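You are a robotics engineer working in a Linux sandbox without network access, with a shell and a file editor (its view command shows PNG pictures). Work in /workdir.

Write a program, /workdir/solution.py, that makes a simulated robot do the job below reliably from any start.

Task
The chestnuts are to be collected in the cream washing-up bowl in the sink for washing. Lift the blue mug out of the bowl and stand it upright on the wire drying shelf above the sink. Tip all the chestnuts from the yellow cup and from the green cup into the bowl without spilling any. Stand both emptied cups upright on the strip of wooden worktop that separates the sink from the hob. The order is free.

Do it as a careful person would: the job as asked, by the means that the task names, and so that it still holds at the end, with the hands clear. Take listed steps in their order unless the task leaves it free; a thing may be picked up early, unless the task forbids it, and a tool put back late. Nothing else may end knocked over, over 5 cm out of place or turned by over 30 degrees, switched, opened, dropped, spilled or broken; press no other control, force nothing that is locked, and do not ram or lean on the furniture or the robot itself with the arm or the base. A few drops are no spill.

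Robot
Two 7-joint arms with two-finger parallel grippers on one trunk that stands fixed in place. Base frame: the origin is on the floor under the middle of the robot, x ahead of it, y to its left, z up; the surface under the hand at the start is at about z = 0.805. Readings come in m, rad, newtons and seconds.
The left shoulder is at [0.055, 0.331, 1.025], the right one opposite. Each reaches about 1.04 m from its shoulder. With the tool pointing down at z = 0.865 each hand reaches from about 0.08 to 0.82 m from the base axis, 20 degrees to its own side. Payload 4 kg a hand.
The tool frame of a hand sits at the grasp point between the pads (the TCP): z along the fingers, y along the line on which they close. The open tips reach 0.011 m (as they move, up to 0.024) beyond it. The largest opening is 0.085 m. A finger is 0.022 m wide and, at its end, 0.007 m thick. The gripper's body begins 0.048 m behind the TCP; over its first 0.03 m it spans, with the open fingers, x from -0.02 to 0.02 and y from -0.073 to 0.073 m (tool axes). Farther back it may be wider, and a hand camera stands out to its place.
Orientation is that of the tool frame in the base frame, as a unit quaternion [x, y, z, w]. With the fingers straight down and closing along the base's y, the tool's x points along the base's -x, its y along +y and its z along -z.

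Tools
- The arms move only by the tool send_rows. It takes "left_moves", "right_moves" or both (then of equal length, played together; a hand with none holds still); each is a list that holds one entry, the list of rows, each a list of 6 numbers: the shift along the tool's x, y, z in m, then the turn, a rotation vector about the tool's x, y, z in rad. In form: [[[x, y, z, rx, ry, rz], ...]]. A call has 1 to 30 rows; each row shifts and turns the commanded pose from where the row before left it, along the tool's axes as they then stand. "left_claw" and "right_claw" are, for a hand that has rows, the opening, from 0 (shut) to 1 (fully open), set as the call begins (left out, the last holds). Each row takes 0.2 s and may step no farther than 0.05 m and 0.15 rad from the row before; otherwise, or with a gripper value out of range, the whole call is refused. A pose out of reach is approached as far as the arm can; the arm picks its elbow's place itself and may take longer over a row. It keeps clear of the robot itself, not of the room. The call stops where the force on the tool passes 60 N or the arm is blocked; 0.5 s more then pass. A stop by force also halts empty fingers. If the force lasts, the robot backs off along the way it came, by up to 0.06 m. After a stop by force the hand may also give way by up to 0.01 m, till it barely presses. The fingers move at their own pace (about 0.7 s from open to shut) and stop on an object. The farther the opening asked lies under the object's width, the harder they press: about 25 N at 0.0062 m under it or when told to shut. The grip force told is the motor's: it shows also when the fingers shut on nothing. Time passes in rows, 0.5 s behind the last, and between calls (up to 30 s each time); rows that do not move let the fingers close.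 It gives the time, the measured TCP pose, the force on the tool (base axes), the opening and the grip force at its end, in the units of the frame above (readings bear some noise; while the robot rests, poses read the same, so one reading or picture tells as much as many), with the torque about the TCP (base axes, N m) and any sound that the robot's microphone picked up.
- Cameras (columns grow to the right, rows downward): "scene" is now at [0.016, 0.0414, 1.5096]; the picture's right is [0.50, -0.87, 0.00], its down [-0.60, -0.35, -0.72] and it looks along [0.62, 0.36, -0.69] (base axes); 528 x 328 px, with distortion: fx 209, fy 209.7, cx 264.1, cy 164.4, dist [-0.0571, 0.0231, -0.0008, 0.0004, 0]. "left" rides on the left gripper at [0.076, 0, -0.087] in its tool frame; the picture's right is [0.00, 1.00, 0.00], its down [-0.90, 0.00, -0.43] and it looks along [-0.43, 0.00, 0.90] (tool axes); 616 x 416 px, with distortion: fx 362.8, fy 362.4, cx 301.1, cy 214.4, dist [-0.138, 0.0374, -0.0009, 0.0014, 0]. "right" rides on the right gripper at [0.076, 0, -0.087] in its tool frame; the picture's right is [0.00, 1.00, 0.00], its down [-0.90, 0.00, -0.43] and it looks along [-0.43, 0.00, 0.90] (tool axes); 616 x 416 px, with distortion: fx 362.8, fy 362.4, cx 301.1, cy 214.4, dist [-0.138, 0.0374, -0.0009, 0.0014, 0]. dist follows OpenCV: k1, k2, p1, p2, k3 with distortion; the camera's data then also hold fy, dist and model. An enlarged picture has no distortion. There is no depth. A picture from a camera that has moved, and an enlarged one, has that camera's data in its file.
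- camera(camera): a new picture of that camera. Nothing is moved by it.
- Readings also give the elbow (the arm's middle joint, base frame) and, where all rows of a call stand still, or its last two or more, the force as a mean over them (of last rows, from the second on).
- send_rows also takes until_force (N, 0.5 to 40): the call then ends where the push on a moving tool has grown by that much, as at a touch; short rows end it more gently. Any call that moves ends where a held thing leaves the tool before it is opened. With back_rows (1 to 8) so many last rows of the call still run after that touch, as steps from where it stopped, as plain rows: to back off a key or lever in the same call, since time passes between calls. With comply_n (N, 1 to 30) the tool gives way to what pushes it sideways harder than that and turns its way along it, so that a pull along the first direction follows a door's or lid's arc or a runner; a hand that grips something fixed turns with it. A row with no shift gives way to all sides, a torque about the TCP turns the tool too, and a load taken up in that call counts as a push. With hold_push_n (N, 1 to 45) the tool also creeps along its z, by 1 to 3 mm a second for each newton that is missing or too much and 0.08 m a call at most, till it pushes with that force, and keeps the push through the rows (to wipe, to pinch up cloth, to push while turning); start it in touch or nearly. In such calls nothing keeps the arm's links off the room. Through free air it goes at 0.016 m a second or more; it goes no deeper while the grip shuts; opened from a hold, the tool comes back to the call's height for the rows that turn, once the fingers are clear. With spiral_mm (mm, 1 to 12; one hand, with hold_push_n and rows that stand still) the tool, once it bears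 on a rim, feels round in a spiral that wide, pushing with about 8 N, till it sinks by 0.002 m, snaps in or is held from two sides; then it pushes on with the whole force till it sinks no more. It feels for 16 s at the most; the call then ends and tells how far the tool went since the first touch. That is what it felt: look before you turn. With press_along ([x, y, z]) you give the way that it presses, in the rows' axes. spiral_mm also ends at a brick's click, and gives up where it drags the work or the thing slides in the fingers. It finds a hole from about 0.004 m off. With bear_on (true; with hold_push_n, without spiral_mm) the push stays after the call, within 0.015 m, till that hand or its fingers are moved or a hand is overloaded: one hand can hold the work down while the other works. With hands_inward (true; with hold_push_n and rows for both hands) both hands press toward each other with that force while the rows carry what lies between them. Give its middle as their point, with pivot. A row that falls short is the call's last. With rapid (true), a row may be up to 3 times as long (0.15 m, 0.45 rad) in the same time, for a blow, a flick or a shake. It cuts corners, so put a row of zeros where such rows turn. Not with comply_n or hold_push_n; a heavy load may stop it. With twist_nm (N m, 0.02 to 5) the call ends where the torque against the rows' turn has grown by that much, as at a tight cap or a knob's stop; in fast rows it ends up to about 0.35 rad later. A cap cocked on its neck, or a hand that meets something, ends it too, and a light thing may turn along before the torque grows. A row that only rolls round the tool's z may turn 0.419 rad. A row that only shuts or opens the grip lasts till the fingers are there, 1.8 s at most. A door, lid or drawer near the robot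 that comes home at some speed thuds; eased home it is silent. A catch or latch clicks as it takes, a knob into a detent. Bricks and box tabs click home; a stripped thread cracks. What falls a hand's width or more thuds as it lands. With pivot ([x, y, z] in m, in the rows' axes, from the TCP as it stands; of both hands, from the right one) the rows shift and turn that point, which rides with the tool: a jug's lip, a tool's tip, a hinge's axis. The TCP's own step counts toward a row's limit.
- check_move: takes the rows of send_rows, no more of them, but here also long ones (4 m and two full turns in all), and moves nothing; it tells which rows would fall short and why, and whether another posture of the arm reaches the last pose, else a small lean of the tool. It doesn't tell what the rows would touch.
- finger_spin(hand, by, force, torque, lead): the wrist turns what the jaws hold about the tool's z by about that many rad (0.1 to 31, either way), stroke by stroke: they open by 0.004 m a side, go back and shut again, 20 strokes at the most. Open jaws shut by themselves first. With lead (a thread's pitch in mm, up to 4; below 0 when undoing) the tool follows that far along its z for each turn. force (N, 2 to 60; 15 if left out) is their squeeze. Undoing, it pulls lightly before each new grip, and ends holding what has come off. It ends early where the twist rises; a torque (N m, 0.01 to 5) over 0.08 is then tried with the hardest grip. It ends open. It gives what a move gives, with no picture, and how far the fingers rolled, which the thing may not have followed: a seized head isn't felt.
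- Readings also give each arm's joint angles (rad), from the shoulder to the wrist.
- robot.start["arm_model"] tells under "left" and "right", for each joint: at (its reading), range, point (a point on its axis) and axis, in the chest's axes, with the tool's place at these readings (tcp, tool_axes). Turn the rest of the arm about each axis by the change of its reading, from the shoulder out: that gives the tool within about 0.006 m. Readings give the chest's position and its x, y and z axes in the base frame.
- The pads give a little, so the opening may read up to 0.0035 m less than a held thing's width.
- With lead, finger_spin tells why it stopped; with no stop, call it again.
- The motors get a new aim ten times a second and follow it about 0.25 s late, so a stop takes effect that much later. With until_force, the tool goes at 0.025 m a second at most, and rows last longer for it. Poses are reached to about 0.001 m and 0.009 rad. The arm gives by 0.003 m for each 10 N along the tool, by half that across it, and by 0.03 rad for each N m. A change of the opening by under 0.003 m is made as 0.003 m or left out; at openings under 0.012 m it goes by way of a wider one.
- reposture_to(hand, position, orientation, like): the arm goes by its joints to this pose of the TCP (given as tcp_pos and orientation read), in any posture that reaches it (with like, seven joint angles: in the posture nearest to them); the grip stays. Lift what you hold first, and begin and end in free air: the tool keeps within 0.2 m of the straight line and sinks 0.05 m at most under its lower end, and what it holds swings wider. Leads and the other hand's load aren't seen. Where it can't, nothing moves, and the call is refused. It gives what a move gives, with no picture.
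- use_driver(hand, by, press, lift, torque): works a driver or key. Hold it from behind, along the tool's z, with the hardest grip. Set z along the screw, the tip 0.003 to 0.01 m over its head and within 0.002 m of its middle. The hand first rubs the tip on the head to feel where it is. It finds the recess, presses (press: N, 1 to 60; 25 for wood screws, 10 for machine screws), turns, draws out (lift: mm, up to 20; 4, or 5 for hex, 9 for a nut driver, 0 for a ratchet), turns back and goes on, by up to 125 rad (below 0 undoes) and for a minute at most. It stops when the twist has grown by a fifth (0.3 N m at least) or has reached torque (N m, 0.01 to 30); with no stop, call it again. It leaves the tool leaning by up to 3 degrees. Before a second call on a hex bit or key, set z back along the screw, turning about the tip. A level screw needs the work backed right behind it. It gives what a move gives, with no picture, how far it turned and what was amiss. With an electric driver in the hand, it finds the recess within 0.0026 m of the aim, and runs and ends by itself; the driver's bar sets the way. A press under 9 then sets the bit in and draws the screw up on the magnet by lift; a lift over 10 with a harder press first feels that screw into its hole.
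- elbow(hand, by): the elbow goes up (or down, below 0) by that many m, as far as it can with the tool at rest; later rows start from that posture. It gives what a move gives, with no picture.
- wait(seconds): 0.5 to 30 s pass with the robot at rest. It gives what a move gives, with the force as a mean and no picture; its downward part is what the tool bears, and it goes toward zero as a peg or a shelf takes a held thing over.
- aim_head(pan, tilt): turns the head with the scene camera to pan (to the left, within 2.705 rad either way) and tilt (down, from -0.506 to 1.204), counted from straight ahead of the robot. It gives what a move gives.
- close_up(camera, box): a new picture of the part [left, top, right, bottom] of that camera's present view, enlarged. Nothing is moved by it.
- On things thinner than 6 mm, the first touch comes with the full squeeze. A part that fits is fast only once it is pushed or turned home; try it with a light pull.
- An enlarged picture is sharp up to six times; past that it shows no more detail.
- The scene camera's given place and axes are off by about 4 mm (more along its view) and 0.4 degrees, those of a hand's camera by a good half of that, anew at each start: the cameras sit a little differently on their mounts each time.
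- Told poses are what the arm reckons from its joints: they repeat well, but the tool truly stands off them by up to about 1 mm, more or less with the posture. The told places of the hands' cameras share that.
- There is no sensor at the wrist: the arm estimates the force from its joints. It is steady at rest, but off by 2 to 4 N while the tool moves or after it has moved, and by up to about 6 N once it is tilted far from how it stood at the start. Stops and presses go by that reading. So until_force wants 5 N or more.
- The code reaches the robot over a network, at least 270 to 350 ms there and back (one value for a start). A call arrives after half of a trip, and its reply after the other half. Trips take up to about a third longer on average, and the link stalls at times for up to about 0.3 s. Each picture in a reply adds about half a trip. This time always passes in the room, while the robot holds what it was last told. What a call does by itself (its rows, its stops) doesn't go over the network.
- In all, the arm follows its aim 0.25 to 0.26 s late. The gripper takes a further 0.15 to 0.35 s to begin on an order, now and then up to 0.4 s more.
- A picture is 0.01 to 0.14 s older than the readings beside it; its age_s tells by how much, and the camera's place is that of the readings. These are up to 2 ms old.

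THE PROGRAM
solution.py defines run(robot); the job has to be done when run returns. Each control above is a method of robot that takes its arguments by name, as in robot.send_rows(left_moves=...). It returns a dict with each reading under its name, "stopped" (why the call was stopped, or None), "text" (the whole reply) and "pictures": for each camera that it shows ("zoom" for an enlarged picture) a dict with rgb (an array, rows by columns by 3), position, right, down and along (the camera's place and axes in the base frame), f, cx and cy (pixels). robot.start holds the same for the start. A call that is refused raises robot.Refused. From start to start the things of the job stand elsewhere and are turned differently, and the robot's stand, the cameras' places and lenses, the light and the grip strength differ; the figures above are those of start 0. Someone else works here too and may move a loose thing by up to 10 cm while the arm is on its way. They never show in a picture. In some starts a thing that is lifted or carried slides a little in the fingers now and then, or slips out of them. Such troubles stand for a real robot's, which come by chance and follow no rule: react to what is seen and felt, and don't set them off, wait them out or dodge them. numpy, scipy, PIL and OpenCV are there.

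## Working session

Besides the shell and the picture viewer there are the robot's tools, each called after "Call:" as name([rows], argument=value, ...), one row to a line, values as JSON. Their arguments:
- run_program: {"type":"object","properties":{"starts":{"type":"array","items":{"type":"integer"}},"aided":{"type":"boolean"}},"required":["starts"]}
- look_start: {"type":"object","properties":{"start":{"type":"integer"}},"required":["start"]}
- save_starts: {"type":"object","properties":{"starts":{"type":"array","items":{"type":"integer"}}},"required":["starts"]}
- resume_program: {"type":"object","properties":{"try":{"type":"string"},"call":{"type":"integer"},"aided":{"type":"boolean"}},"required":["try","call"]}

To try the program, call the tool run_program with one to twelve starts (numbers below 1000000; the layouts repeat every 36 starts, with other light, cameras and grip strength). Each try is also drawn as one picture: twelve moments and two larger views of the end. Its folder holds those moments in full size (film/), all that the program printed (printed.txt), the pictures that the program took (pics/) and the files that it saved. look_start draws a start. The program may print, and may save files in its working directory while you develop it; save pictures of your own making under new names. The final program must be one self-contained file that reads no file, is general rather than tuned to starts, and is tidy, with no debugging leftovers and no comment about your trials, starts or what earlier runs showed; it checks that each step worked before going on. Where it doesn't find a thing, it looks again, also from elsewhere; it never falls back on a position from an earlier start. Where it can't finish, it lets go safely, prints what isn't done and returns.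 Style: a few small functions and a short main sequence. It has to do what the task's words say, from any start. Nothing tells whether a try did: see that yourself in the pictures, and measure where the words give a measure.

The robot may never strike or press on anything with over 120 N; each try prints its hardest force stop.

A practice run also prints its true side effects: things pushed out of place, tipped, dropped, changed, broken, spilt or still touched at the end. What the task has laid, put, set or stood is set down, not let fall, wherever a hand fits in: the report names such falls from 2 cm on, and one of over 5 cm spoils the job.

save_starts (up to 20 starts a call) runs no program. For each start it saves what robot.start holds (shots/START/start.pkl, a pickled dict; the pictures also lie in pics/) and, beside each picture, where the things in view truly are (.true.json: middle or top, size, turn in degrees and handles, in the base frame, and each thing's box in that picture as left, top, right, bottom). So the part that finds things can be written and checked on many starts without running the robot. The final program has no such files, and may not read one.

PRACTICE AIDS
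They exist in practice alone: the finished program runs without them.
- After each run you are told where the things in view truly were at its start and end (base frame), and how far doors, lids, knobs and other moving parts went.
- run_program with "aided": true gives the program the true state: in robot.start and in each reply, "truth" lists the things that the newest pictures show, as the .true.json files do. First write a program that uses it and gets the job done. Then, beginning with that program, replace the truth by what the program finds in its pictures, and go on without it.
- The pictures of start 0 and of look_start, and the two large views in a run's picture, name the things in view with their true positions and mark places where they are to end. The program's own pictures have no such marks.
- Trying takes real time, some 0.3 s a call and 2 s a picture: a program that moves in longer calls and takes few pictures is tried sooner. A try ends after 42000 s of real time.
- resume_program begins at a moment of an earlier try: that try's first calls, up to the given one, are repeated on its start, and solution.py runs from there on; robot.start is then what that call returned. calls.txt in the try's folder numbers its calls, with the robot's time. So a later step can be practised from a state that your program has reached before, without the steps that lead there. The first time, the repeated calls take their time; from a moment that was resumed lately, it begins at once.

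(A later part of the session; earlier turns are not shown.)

View /workdir/tmp/m_scene.png

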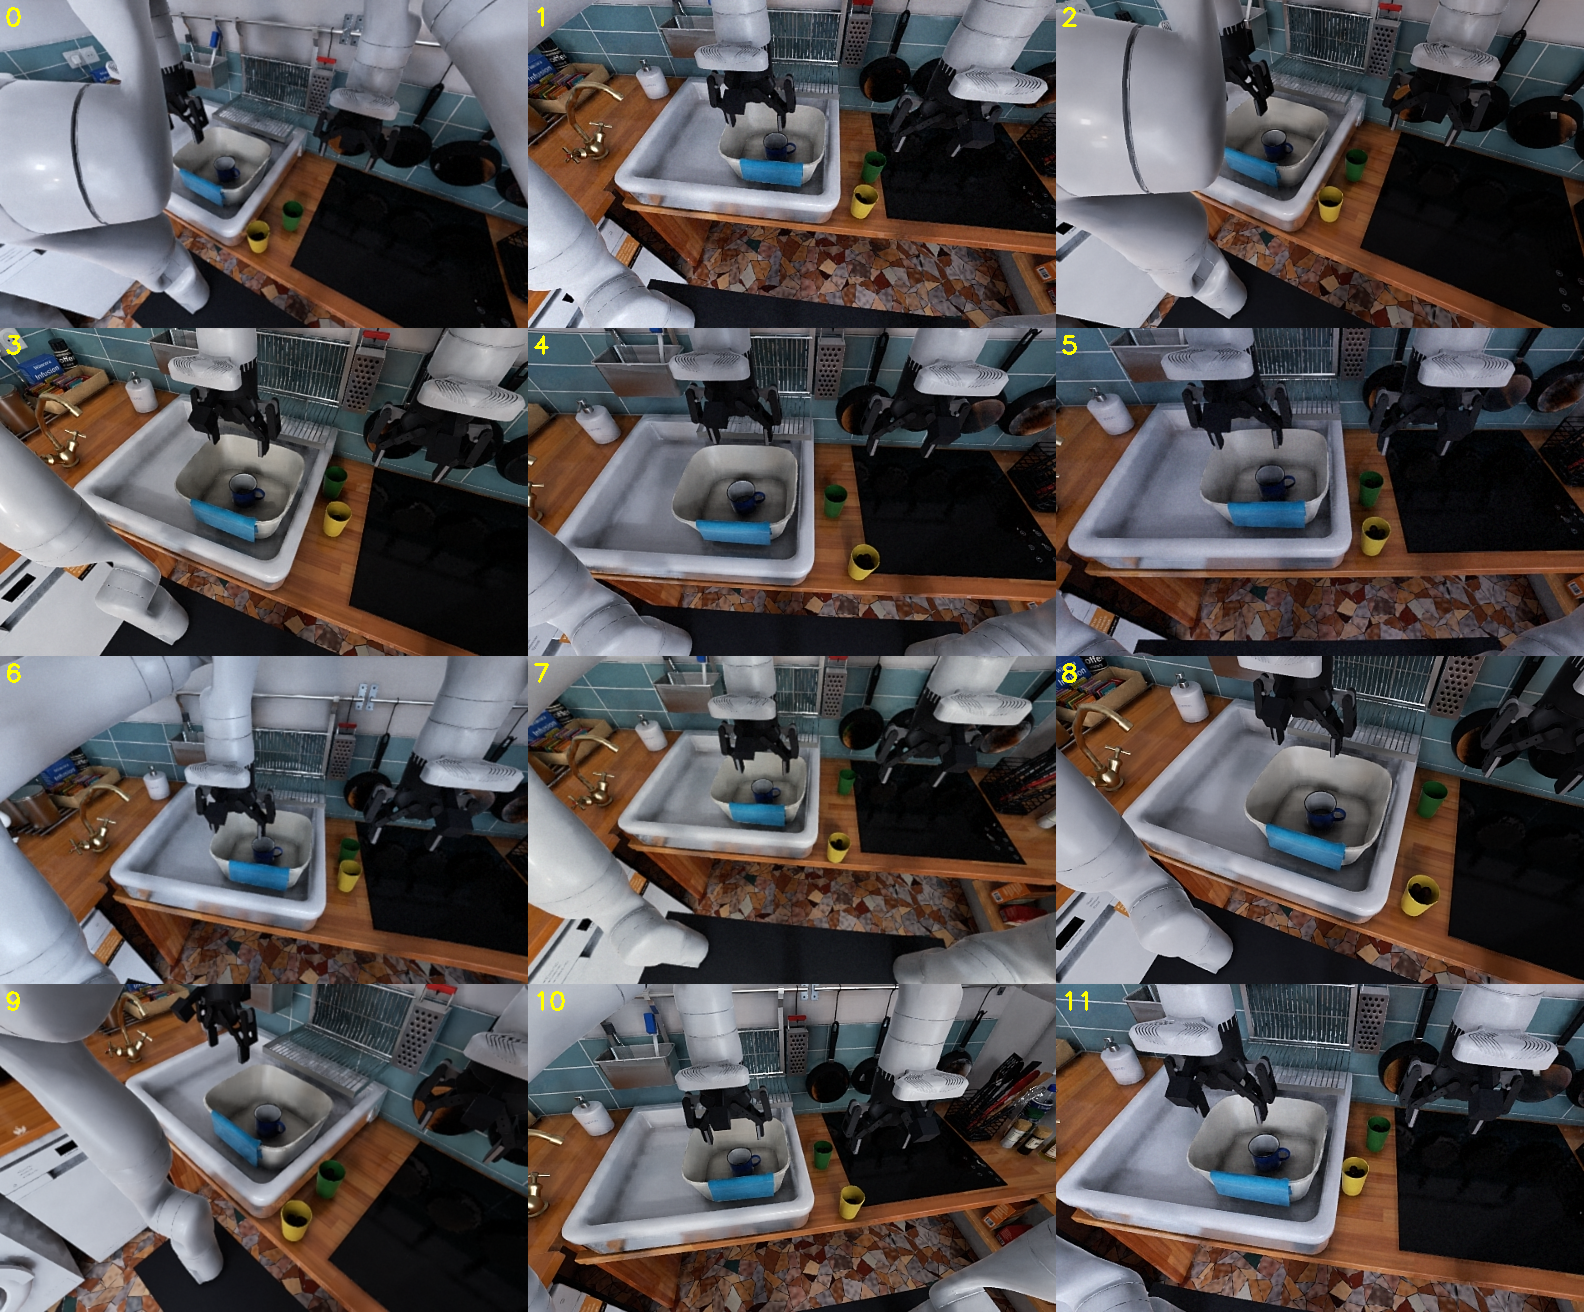

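View /workdir/tmp/m_left.png

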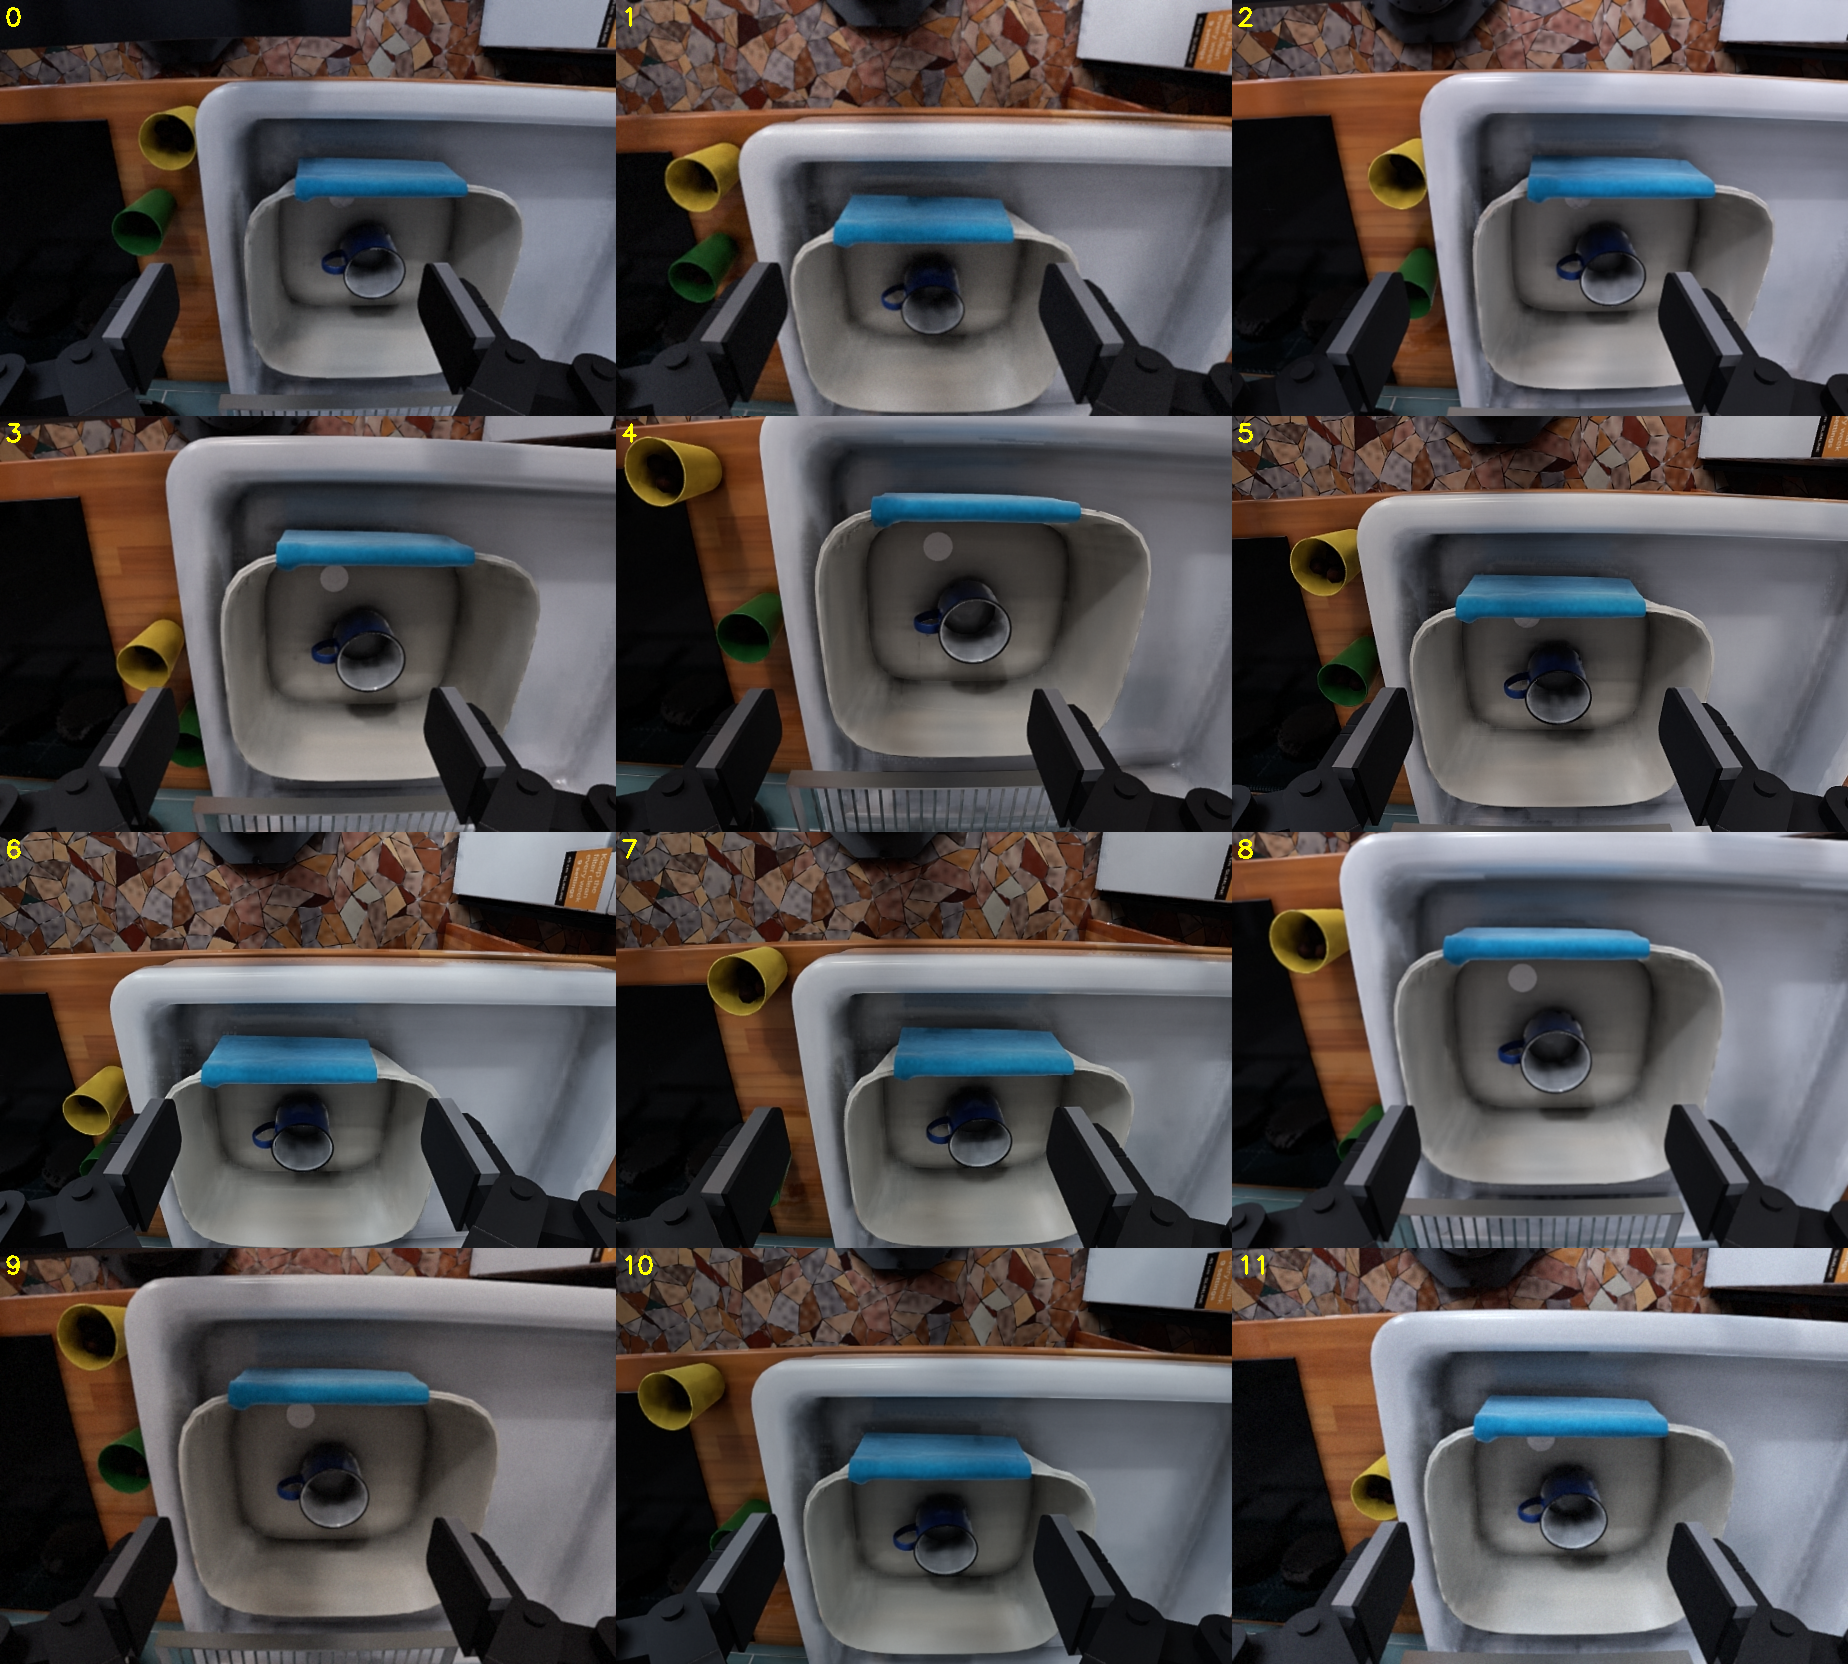

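```bash
cd /workdir; cat > kin.py <<'E'
import numpy as np, pickle
from scipy.spatial.transform import Rotation as Rot
def rot(a,t):
    x,y,z=a; K=np.array([[0,-z,y],[z,0,-x],[-y,x,0]]); return np.eye(3)+np.sin(t)*K+(1-np.cos(t))*K@K
class Arm:
    def __init__(s,start,hand):
        m=start['arm_model'][hand]; s.hand=hand
        s.at=np.array(m['at']); s.rng=np.array(m['range'])
        c=np.array(start['chest position'])
        s.pt=np.array(m['point'])+c; s.ax=np.array(m['axis']); s.ax/=np.linalg.norm(s.ax,axis=1)[:,None]
        s.tcp=np.array(m['tcp'])+c; s.R0=Rot.from_matrix(np.array(m['tool_axes']).T).as_matrix()
    def fk(s,q):
        R=np.eye(3); t=np.zeros(3); P=[];A=[]
        for i in range(7):
            P.append(R@s.pt[i]+t); A.append(R@s.ax[i])
            r=rot(s.ax[i],q[i]-s.at[i]); t=t+R@(s.pt[i]-r@s.pt[i]); R=R@r
        return R@s.tcp+t, R@s.R0, np.array(P), np.array(A)
    def ik(s,p,R,q,n=60):
        q=np.array(q,float)
        for k in range(n):
            pp,RR,P,A=s.fk(q)
            e=np.r_[p-pp,Rot.from_matrix(R@RR.T).as_rotvec()*0.3]
            if np.linalg.norm(e)<2e-4: return q,True
            J=np.vstack([np.cross(A,pp-P).T,A.T*0.3])
            dq=J.T@np.linalg.solve(J@J.T+1e-4*np.eye(6),e)
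            dq*=min(1,0.3/np.abs(dq).max())
            q=np.clip(q+dq,s.rng[:,0],s.rng[:,1])
        return q,False
def tool(az,tilt,roll=0):
    "az: heading of fingers, tilt from straight down; roll 0: camera on top/outward"
    return (Rot.from_euler('z',az)*Rot.from_euler('y',-tilt)*Rot.from_euler('x',np.pi)*Rot.from_euler('z',roll)).as_matrix()
E
python3 - <<'E'
from kin import *
np.set_printoptions(precision=3,suppress=True,linewidth=200)
print(tool(0,0.5))
s=pickle.load(open('shots/4/start.pkl','rb'))
for h in ['left','right']:
    a=Arm(s,h); p,R,P,A=a.fk(np.zeros(7)); print(h,p,R,P,A,sep='\n')
for i in range(36):
    s=pickle.load(open(f'shots/{i}/start.pkl','rb'))
    print(i,np.array(s['left_joint angles']),np.array(s['right_joint angles']))
E
```

```text
[[ 0.878 -0.     0.479]
 [-0.    -1.    -0.   ]
 [ 0.479  0.    -0.878]]
left
[0.06  0.329 2.069]
[[-1.  0. -0.]
 [-0. -1.  0.]
 [-0.  0.  1.]]
[[0.06  0.33  0.896]
 [0.06  0.336 1.025]
 [0.06  0.342 1.235]
 [0.06  0.335 1.446]
 [0.06  0.329 1.654]
 [0.06  0.329 1.76 ]
 [0.06  0.329 1.927]]
[[ 0.  0. -1.]
 [-0.  1.  0.]
 [-0.  0.  1.]
 [-0.  1. -0.]
 [-0.  0.  1.]
 [-0.  1. -0.]
 [-0.  0.  1.]]
right
[ 0.06  -0.329  2.069]
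[[-1. -0.  0.]
 [ 0. -1. -0.]
 [ 0. -0.  1.]]
[[ 0.06  -0.33   0.896]
 [ 0.06  -0.335  1.025]
 [ 0.06  -0.342  1.235]
 [ 0.06  -0.335  1.446]
 [ 0.06  -0.329  1.654]
 [ 0.06  -0.329  1.76 ]
 [ 0.06  -0.329  1.927]]
[[ 0.  0.  1.]
 [-0.  1.  0.]
 [-0. -0. -1.]
 [-0.  1. -0.]
 [-0.  0. -1.]
 [ 0.  1.  0.]
 [-0.  0. -1.]]
0 [-1.468 -0.321 -0.653  1.384 -0.213  2.007 -2.395] [ 0.908  0.531  0.07   0.565 -0.038  2.044  2.276]
1 [ 0.564  0.157 -0.07   1.124  0.012  1.861  2.512] [0.546 0.005 0.052 1.292 0.    1.843 2.649]
2 [-1.667 -0.356 -0.986  1.382 -0.318  1.944 -2.55 ] [ 0.812  0.419 -0.003  0.756  0.002  1.965  2.328]
3 [ 1.403 -0.093  0.841  1.356  0.072  1.848  2.599] [ 0.632  0.246 -0.082  1.012  0.021  1.885  2.438]
4 [ 0.627  0.155  0.009  1.124 -0.002  1.862  2.524] [ 0.513  0.063 -0.031  1.232  0.002  1.847  2.597]
5 [ 0.51   0.178 -0.164  1.1    0.03   1.866  2.48 ] [ 0.55   0.08  -0.007  1.213  0.     1.848  2.585]
6 [ 0.494  0.112 -0.105  1.178  0.012  1.854  2.546] [ 0.525  0.099 -0.026  1.077  0.003  1.965  2.592]
7 [ 0.55   0.185 -0.12   1.093  0.023  1.868  2.482] [0.518 0.04  0.01  1.18  0.    1.922 2.634]
8 [ 0.539  0.047  0.012  1.248 -0.003  1.845  2.613] [ 0.515  0.119 -0.072  1.1    0.009  1.923  2.559]
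9 [-0.393 -0.07   0.054  1.363  0.003  1.848 -2.695] [ 0.862  0.478  0.028  0.656 -0.014  2.005  2.297]
10 [ 0.688  0.302 -0.07   0.934  0.021  1.908  2.396] [ 1.663 -0.187  0.969  1.382  0.161  1.864  2.489]
11 [ 0.791 -0.017  0.302  1.314  0.005  1.845  2.655] [ 0.548  0.133 -0.061  1.152  0.009  1.855  2.534]
12 [ 0.559  0.052  0.028  1.243 -0.002  1.845  2.609] [ 0.496  0.051 -0.038  1.244  0.002  1.847  2.608]
13 [-0.192 -0.017  0.124  1.314  0.002  1.845 -2.824] [ 0.81   0.419 -0.005  0.754  0.002  1.967  2.327]
14 [ 0.55   0.168 -0.101  1.112  0.017  1.862  2.499] [ 0.496  0.044 -0.01   1.147  0.     1.951  2.635]
15 [ 0.562  0.152 -0.066  1.131  0.01   1.861  2.517] [ 0.524  0.119 -0.079  1.169  0.009  1.854  2.543]
16 [ 0.698  0.272 -0.016  0.974  0.005  1.895  2.429] [ 0.597 -0.005  0.11   1.304  0.     1.845  2.655]
17 [ 1.255 -0.194  0.948  1.388  0.162  1.862  2.873] [ 0.789  0.367  0.024  0.838 -0.009  1.939  2.37 ]
18 [ 0.564  0.094 -0.003  1.199  0.     1.85   2.573] [ 0.515  0.101 -0.068  1.19   0.007  1.852  2.56 ]
19 [ 1.391 -0.195  1.045  1.278  0.182  1.957  2.857] [ 0.812  0.391  0.035  0.799 -0.014  1.951  2.356]
20 [-1.025 -0.234 -0.557  1.452 -0.129  1.888 -2.702] [ 0.798  0.452 -0.082  0.705  0.038  1.986  2.286]
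21 [ 0.546  0.141 -0.077  1.141  0.01   1.857  2.524] [ 0.543  0.155 -0.096  1.127  0.016  1.861  2.51 ]
22 [-1.051 -0.192 -0.695  1.412 -0.129  1.876 -2.815] [ 0.887  0.517  0.037  0.59  -0.019  2.033  2.276]
23 [ 0.412  0.072 -0.152  1.222  0.012  1.847  2.583] [ 0.527  0.127 -0.082  1.159  0.01   1.855  2.536]
24 [-1.578 -0.311 -0.988  1.381 -0.276  1.923 -2.625] [ 0.716  0.286 -0.003  0.955  0.002  1.902  2.423]
25 [ 0.475  0.148 -0.169  1.136  0.026  1.859  2.506] [ 0.529  0.131 -0.084  1.155  0.012  1.857  2.532]
26 [ 0.632  0.175 -0.003  1.103  0.002  1.866  2.508] [ 1.881 -0.201  1.129  1.358  0.19   1.866  2.436]
27 [ 1.133 -0.234  0.833  1.349  0.185  1.946  2.897] [ 0.859  0.419  0.094  0.756 -0.042  1.969  2.354]
28 [ 0.478  0.173 -0.197  1.108  0.035  1.864  2.478] [ 1.492 -0.19   0.831  1.241  0.154  2.023  2.539]
29 [ 0.578  0.492 -0.066  0.637  0.035  2.014  2.52 ] [ 1.506 -0.192  0.846  1.403  0.148  1.862  2.515]
30 [ 1.031 -0.094  0.524  1.375  0.049  1.848  2.644] [ 0.838  0.342  0.133  0.871 -0.049  1.927  2.416]
31 [ 0.501  0.134 -0.12   1.152  0.017  1.855  2.525] [ 0.499  0.051 -0.012  1.134  0.     1.955  2.63 ]
32 [ 0.51   0.112 -0.086  1.178  0.009  1.852  2.55 ] [ 0.572  0.14  -0.042  1.145  0.007  1.859  2.531]
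33 [ 0.962 -0.157  0.471  1.234  0.08   2.046  2.683] [ 0.682  0.258 -0.023  0.991  0.007  1.89   2.438]
34 [ 0.522  0.065 -0.023  1.229  0.003  1.848  2.597] [ 0.597 -0.009  0.113  1.304  0.002  1.845  2.655]
35 [ 0.726 -0.026  0.239  1.323  0.009  1.843  2.66 ] [ 0.723  0.342 -0.03   0.787  0.012  2.014  2.396]
```

```bash
cd /workdir; cat > explore_head.py <<'E'
import numpy as np, pickle
from scipy.spatial.transform import Rotation as Rot
np.set_printoptions(precision=3,suppress=True,linewidth=200)
def tool(az,tilt,roll=0):
    az,tilt,roll=np.radians([az,tilt,roll])
    return (Rot.from_euler('z',az)*Rot.from_euler('y',-tilt)*Rot.from_euler('x',np.pi)*Rot.from_euler('z',roll))
class B:
    def __init__(s,robot): s.r=robot; s.s=robot.start; s.shots={}
    def pose(s,h): return np.array(s.s[h+'_tcp_pos']),Rot.from_quat(s.s[h+'_orientation'])
    def rep(s,h,p,R,like=None):
        kw={} if like is None else {'like':list(like)}
        try:
            s.s=s.r.reposture_to(hand=h,position=list(map(float,p)),orientation=R.as_quat().tolist(),**kw)
            print('rep',h,s.s['stopped'],s.s[h+'_tcp_pos'],s.s[h+'_joint angles'],s.s[h+'_elbow'],s.s['clock'])
        except s.r.Refused as e: print('refused',e)
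    def rows(s,h,poses,ds=0.04,da=0.12):
        p,R=s.pose(h); rows=[]
        for q,Q in poses:
            q=np.array(q,float)
            w=(R.inv()*Q).as_rotvec(); n=max(1,int(np.ceil(max(np.linalg.norm(q-p)/ds,np.linalg.norm(w)/da))))
            for k in range(n):
                rows.append(np.r_[(R*Rot.from_rotvec(w*k/n)).inv().apply((q-p)/n),w/n].tolist())
            p,R=q,Q
        return rows
    def move(s,h,poses,ds=0.04,da=0.12,claw=None,**kw):
        rows=s.rows(h,poses,ds,da)
        if claw is not None: kw[h+'_claw']=claw
        for i in range(0,len(rows),30):
            s.s=s.r.send_rows(**{h+'_moves':[rows[i:i+30]]},**kw)
            print('move',h,s.s['stopped'],s.s[h+'_tcp_pos'],s.s[h+'_joint angles'],s.s[h+'_elbow'],s.s['clock'],s.s[h+'_wrist_force'],s.s[h+'_grip_width'],list(s.s.get('pictures',{})))
            if s.s['stopped']: break
    def cam(s,c,name=None):
        r=s.r.camera(camera=c); s.shots[name or f'{c}{len(s.shots)}']=r['pictures'][c]; return r
    def save(s,f='shots.pkl'): pickle.dump(s.shots,open(f,'wb'))
E
cat explore_head.py - > solution.py <<'E'
def run(robot):
    b=B(robot)
    print(dir(robot))
    b.rep('left',[0.5,0.2,1.25],tool(0,50),like=[0,0,0,1.5,0,0.8,0])
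    print(b.s['text'])
    b.rep('right',[0.5,-0.2,1.25],tool(0,50),like=[0,0,0,1.5,0,0.8,0])
    r=b.cam('left'); print(r['text']); print(r.keys()); b.cam('right'); b.cam('scene')
    b.move('left',[([0.55,0.14,1.25],tool(0,90))]); print(b.s['text']); b.cam('left')
    b.move('left',[([0.55,0.14,1.35],tool(0,110))]); b.cam('left')
    b.move('left',[([0.68,0.14,1.25],tool(0,45))]); b.cam('left')
    b.move('left',[([0.55,0.2,1.15],tool(0,45))]); b.cam('left')
    b.move('right',[([0.55,-0.25,1.05],tool(60,80))]); b.cam('right')
    b.move('right',[([0.5,-0.2,1.15],tool(90,105))]); b.cam('right')
    b.move('right',[([0.55,-0.3,0.95],tool(80,80))]); b.cam('right')
    b.move('right',[([0.55,-0.17,1.1],tool(0,60))]); b.cam('right')
    b.move('right',[([0.65,-0.17,1.15],tool(0,90))]); b.cam('right')
    b.cam('scene')
    b.save()
E
```

```text
(no output)
```

Call:
run_program(starts=[1], aided=true)

```text
start 1: the program ran to its end; ended at 52 s after 24 calls; force stops 0; side effects: none; picture: runs/004_start1/film.png
truly, at the start (base frame, m): enamel mug middle [0.62, 0.125, 0.879], turned -90.0 degrees; plastic cup middle [0.441, -0.166, 0.85], turned -117.0 degrees; washing up bowl middle [0.62, 0.14, 0.903], turned -90.0 degrees; worktop next to the sink top [0.6, -0.17, 0.8], turned -90.0 degrees; plastic cup middle [0.591, -0.21, 0.85], turned 88.0 degrees; dish cloth middle [0.473, 0.126, 0.931], its own corners [[0.468, 0.224, 0.883], [0.465, 0.035, 0.874], [0.482, 0.029, 0.909], [0.477, 0.215, 0.9]], 15% lying open
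truly, at the end (base frame, m): enamel mug middle [0.62, 0.125, 0.879], turned -90.0 degrees; drying shelf top [0.85, 0.105, 1.038], turned -90.0 degrees; plastic cup middle [0.441, -0.166, 0.85], turned -117.0 degrees; washing up bowl middle [0.62, 0.14, 0.903], turned -90.0 degrees; worktop next to the sink top [0.6, -0.17, 0.8], turned -90.0 degrees; plastic cup middle [0.591, -0.21, 0.85], turned 88.0 degrees; dish cloth middle [0.473, 0.126, 0.931], its own corners [[0.468, 0.224, 0.883], [0.465, 0.035, 0.874], [0.482, 0.029, 0.909], [0.477, 0.215, 0.9]], 15% lying open; box grater middle [0.95, -0.117, 1.161], turned -90.0 degrees; sink rail drying shelf middle [0.835, 0.105, 1.036], turned to -0.0 degrees (shut 0.0, open 88.0); frying pan middle [0.948, -0.268, 1.063], turned 180.0 degrees; sink rail grater hook middle [0.958, -0.117, 1.287], slid to 0.0 (shut -0.01, open 0.01); pan rail first hook middle [0.959, -0.268, 1.279], slid to 0.0 (shut -0.04, open 0.04); sink rail drying rack middle [0.974, 0.104, 1.192], slid to 0.0 (shut -0.03, open 0.0); small saute pan middle [0.947, -0.474, 1.084], turned 180.0 degrees
truly, parts that move: sink rail drying shelf turns from 0 (shut) to 88 (open) degrees: -0 at the start, -0 to -0 on the way, -0 at the end; brass tap spout turns from -15 (shut) to 45 (open) degrees: 3 at the start, 3 to 3 on the way, 3 at the end; sink rail drying rack slides from -30 (shut) to 0 (open) mm: 0 at the start, 0 to 0 on the way, 0 at the end; sink rail grater hook slides from -10 (shut) to 10 (open) mm: 0 at the start, 0 to 0 on the way, 0 at the end; sink rail caddy slides from -90 (shut) to 40 (open) mm: -0 at the start, -0 to -0 on the way, -0 at the end; pan rail first hook slides from -40 (shut) to 40 (open) mm: 0 at the start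, 0 to 0 on the way, 0 at the end
001, -0.0, 1.0248]
chest axes: [[1.0, 0.0, 0.0], [0.0, 1.0, 0.0], [0.0, 0.0, 1.0]]
head pan, tilt: [0.124, 0.86]
rep right None [0.4997, -0.2001, 1.2504] [0.028, -0.185, -0.41, 1.703, 0.377, 0.836, -0.602] [-0.0198, -0.3379, 1.4381] 20.2
taken
dict_keys(['stopped', 'text', 'taken', 'truth', 'pictures'])
move left None [0.5502, 0.1412, 1.2508] [-1.164, -0.654, -1.307, 2.175, -0.199, -0.363, -0.449] [-0.0531, 0.094, 1.355] 25.4 [-1.9, 1.3, 0.8] 0.0853 []
clock: 25.4
left_tcp_pos: [0.5502, 0.1412, 1.2508]
left_orientation: [0.707, 0.004, 0.707, -0.002]
left_wrist_force: [-1.9, 1.3, 0.8]
left_ft_torque: [0.05, 0.08, -0.08]
left_grip_width: 0.0853
left_gripper_force: 0.0
left_joint angles: [-1.164, -0.654, -1.307, 2.175, -0.199, -0.363, -0.449]
left_elbow: [-0.0531, 0.094, 1.355]
right_tcp_pos: [0.4996, -0.1999, 1.2504]
right_orientation: [0.906, 0.001, 0.423, 0.001]
right_wrist_force: [2.2, -0.7, 1.8]
right_ft_torque: [0.34, 0.13, 0.07]
right_grip_width: 0.0853
right_gripper_force: 0.0
right_joint angles: [0.028, -0.185, -0.412, 1.703, 0.379, 0.836, -0.602]
right_elbow: [-0.0198, -0.3379, 1.4381]
left joints allow a turn about the tool's z of: [0.0, -3.665]
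chest position: [-0.0001, -0.0, 1.0248]
chest axes: [[1.0, 0.0, 0.0], [0.0, 1.0, 0.0], [0.0, 0.0, 1.0]]
head pan, tilt: [0.124, 0.86]
move left None [0.5493, 0.1397, 1.3506] [-1.25, -0.606, -1.414, 2.159, -0.442, -0.761, -0.216] [-0.0279, 0.101, 1.367] 27.4 [-1.4, 1.5, 1.6] 0.0853 []
move left None [0.6802, 0.1394, 1.2501] [-2.126, -0.503, -1.95, 1.075, -0.471, 1.051, -0.007] [0.1581, 0.1459, 1.391] 30.6 [-0.7, 2.1, 0.0] 0.0853 []
move left None [0.5501, 0.2014, 1.1495] [-1.333, -0.246, -1.45, 1.806, -0.169, 0.586, -0.108] [0.0242, 0.227, 1.431] 33.7 [-0.6, 2.1, 0.9] 0.0853 []
move right None [0.5497, -0.2493, 1.0491] [1.81, -1.417, 1.487, 2.08, 0.36, 0.335, 1.063] [0.1691, -0.7298, 1.096] 37.6 [0.1, 0.6, 6.1] 0.0853 []
move right None [0.5011, -0.2005, 1.1508] [2.11, -1.794, 1.187, 1.791, 0.164, 0.845, 1.239] [0.2791, -0.679, 0.9368] 40.2 [0.6, 3.3, 8.1] 0.0853 []
move right None [0.5489, -0.3001, 0.9498] [1.911, -1.752, 1.449, 1.642, 0.457, 1.051, 1.306] [0.209, -0.7182, 0.9549] 42.8 [1.1, 1.4, 5.0] 0.0853 []
move right None [0.5506, -0.1684, 1.1002] [2.599, -0.089, 1.963, 2.19, -1.459, -0.59, 1.159] [0.094, -0.3342, 1.444] 47.7 [2.0, 0.1, 1.7] 0.0853 []
move right None [0.6497, -0.1707, 1.1496] [2.864, -0.583, 2.128, 2.232, -0.576, -1.377, 0.716] [0.2832, -0.3779, 1.3791] 50.3 [0.5, -0.2, 6.0] 0.0853 []
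```

```bash
cd /workdir; ls runs/004_start1 runs/004_start1/pics; head -40 runs/004_start1/printed.txt; cat runs/004_start1/calls.txt | cut -c1-200; python3 - <<'E'
import pickle,cv2,numpy as np,glob
f=glob.glob('runs/004_start1/**/shots.pkl',recursive=True); print(f)
s=pickle.load(open(f[0],'rb'))
ims=[]
for k,p in s.items():
    im=np.zeros((416,616,3),np.uint8); r=p['rgb'][:,:,::-1]; im[:r.shape[0],:r.shape[1]]=r
    cv2.putText(im,k,(5,25),0,0.8,(0,255,255),2); ims.append(im)
while len(ims)%3: ims.append(ims[0]*0)
cv2.imwrite('tmp/a.png',np.vstack([np.hstack(ims[i:i+3]) for i in range(0,len(ims),3)]))
E
```

```text
runs/004_start1:
calls.txt
film
film.png
pics
printed.txt
shots.pkl
solution.py

runs/004_start1/pics:
000_left.json
000_left.png
000_right.json
000_right.png
000_scene.json
000_scene.png
005_left.json
005_left.png
006_right.json
006_right.png
007_scene.json
007_scene.png
009_left.json
009_left.png
012_left.json
012_left.png
014_left.json
014_left.png
017_left.json
017_left.png
019_right.json
019_right.png
022_right.json
022_right.png
024_right.json
024_right.png
027_right.json
027_right.png
029_right.json
029_right.png
030_scene.json
030_scene.png
['Refused', '__class__', '__delattr__', '__dict__', '__dir__', '__doc__', '__eq__', '__firstlineno__', '__format__', '__ge__', '__getattr__', '__getattribute__', '__getstate__', '__gt__', '__hash__', '__init__', '__init_subclass__', '__le__', '__lt__', '__module__', '__ne__', '__new__', '__reduce__', '__reduce_ex__', '__repr__', '__setattr__', '__sizeof__', '__static_attributes__', '__str__', '__subclasshook__', '__weakref__', '_answer', '_n', 'start']
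rep left None [0.5006, 0.2, 1.2497] [0.023, -0.182, -0.414, 1.698, 0.374, 0.841, -0.595] [-0.0178, 0.338, 1.4379] 9.8
clock: 9.8
left_tcp_pos: [0.5006, 0.2, 1.2497]
left_orientation: [0.907, -0.002, 0.421, -0.002]
left_wrist_force: [-0.6, 2.4, 0.2]
left_ft_torque: [-0.11, 0.11, -0.13]
left_grip_width: 0.0853
left_gripper_force: 0.0
left_joint angles: [0.023, -0.182, -0.414, 1.698, 0.374, 0.841, -0.595]
left_elbow: [-0.0178, 0.338, 1.4379]
right_tcp_pos: [0.3283, -0.1841, 1.221]
right_orientation: [-0.001, 1.0, 0.0, 0.0]
right_wrist_force: [-0.6, -1.6, -0.8]
right_ft_torque: [0.25, -0.1, -0.07]
right_grip_width: 0.0853
right_gripper_force: 0.0
right_joint angles: [0.546, 0.005, 0.052, 1.293, 0.0, 1.843, 2.649]
right_elbow: [0.0651, -0.3331, 1.4461]
chest position: [-0.0001, -0.0, 1.0248]
chest axes: [[1.0, 0.0, 0.0], [0.0, 1.0, 0.0], [0.0, 0.0, 1.0]]
head pan, tilt: [0.124, 0.86]
rep right None [0.4997, -0.2001, 1.2504] [0.028, -0.185, -0.41, 1.703, 0.377, 0.836, -0.602] [-0.0198, -0.3379, 1.4381] 20.2
taken
dict_keys(['stopped', 'text', 'taken', 'truth', 'pictures'])
move left None [0.5502, 0.1412, 1.2508] [-1.164, -0.654, -1.307, 2.175, -0.199, -0.363, -0.449] [-0.0531, 0.094, 1.355] 25.4 [-1.9, 1.3, 0.8] 0.0853 []
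clock: 25.4
left_tcp_pos: [0.5502, 0.1412, 1.2508]
left_orientation: [0.707, 0.004, 0.707, -0.002]
left_wrist_force: [-1.9, 1.3, 0.8]
left_ft_torque: [0.05, 0.08, -0.08]
left_grip_width: 0.0853
left_gripper_force: 0.0
left_joint angles: [-1.164, -0.654, -1.307, 2.175, -0.199, -0.363, -0.449]
left_elbow: [-0.0531, 0.094, 1.355]
right_tcp_pos: [0.4996, -0.1999, 1.2504]
right_orientation: [0.906, 0.001, 0.423, 0.001]
right_wrist_force: [2.2, -0.7, 1.8]
right_ft_torque: [0.34, 0.13, 0.07]
right_grip_width: 0.0853
1 9.8 s reposture_to
2 20.2 s reposture_to
3 20.5 s camera
4 21.1 s camera
5 21.6 s camera
6 25.4 s send_rows
7 25.8 s camera
8 27.4 s send_rows
9 27.7 s camera
10 30.6 s send_rows
11 31.0 s camera
12 33.7 s send_rows
13 34.1 s camera
14 37.6 s send_rows
15 37.9 s camera
16 40.2 s send_rows
17 40.5 s camera
18 42.8 s send_rows
19 43.1 s camera
20 47.7 s send_rows
21 48.0 s camera
22 50.3 s send_rows
23 50.6 s camera
24 51.2 s camera
['runs/004_start1/shots.pkl']
```

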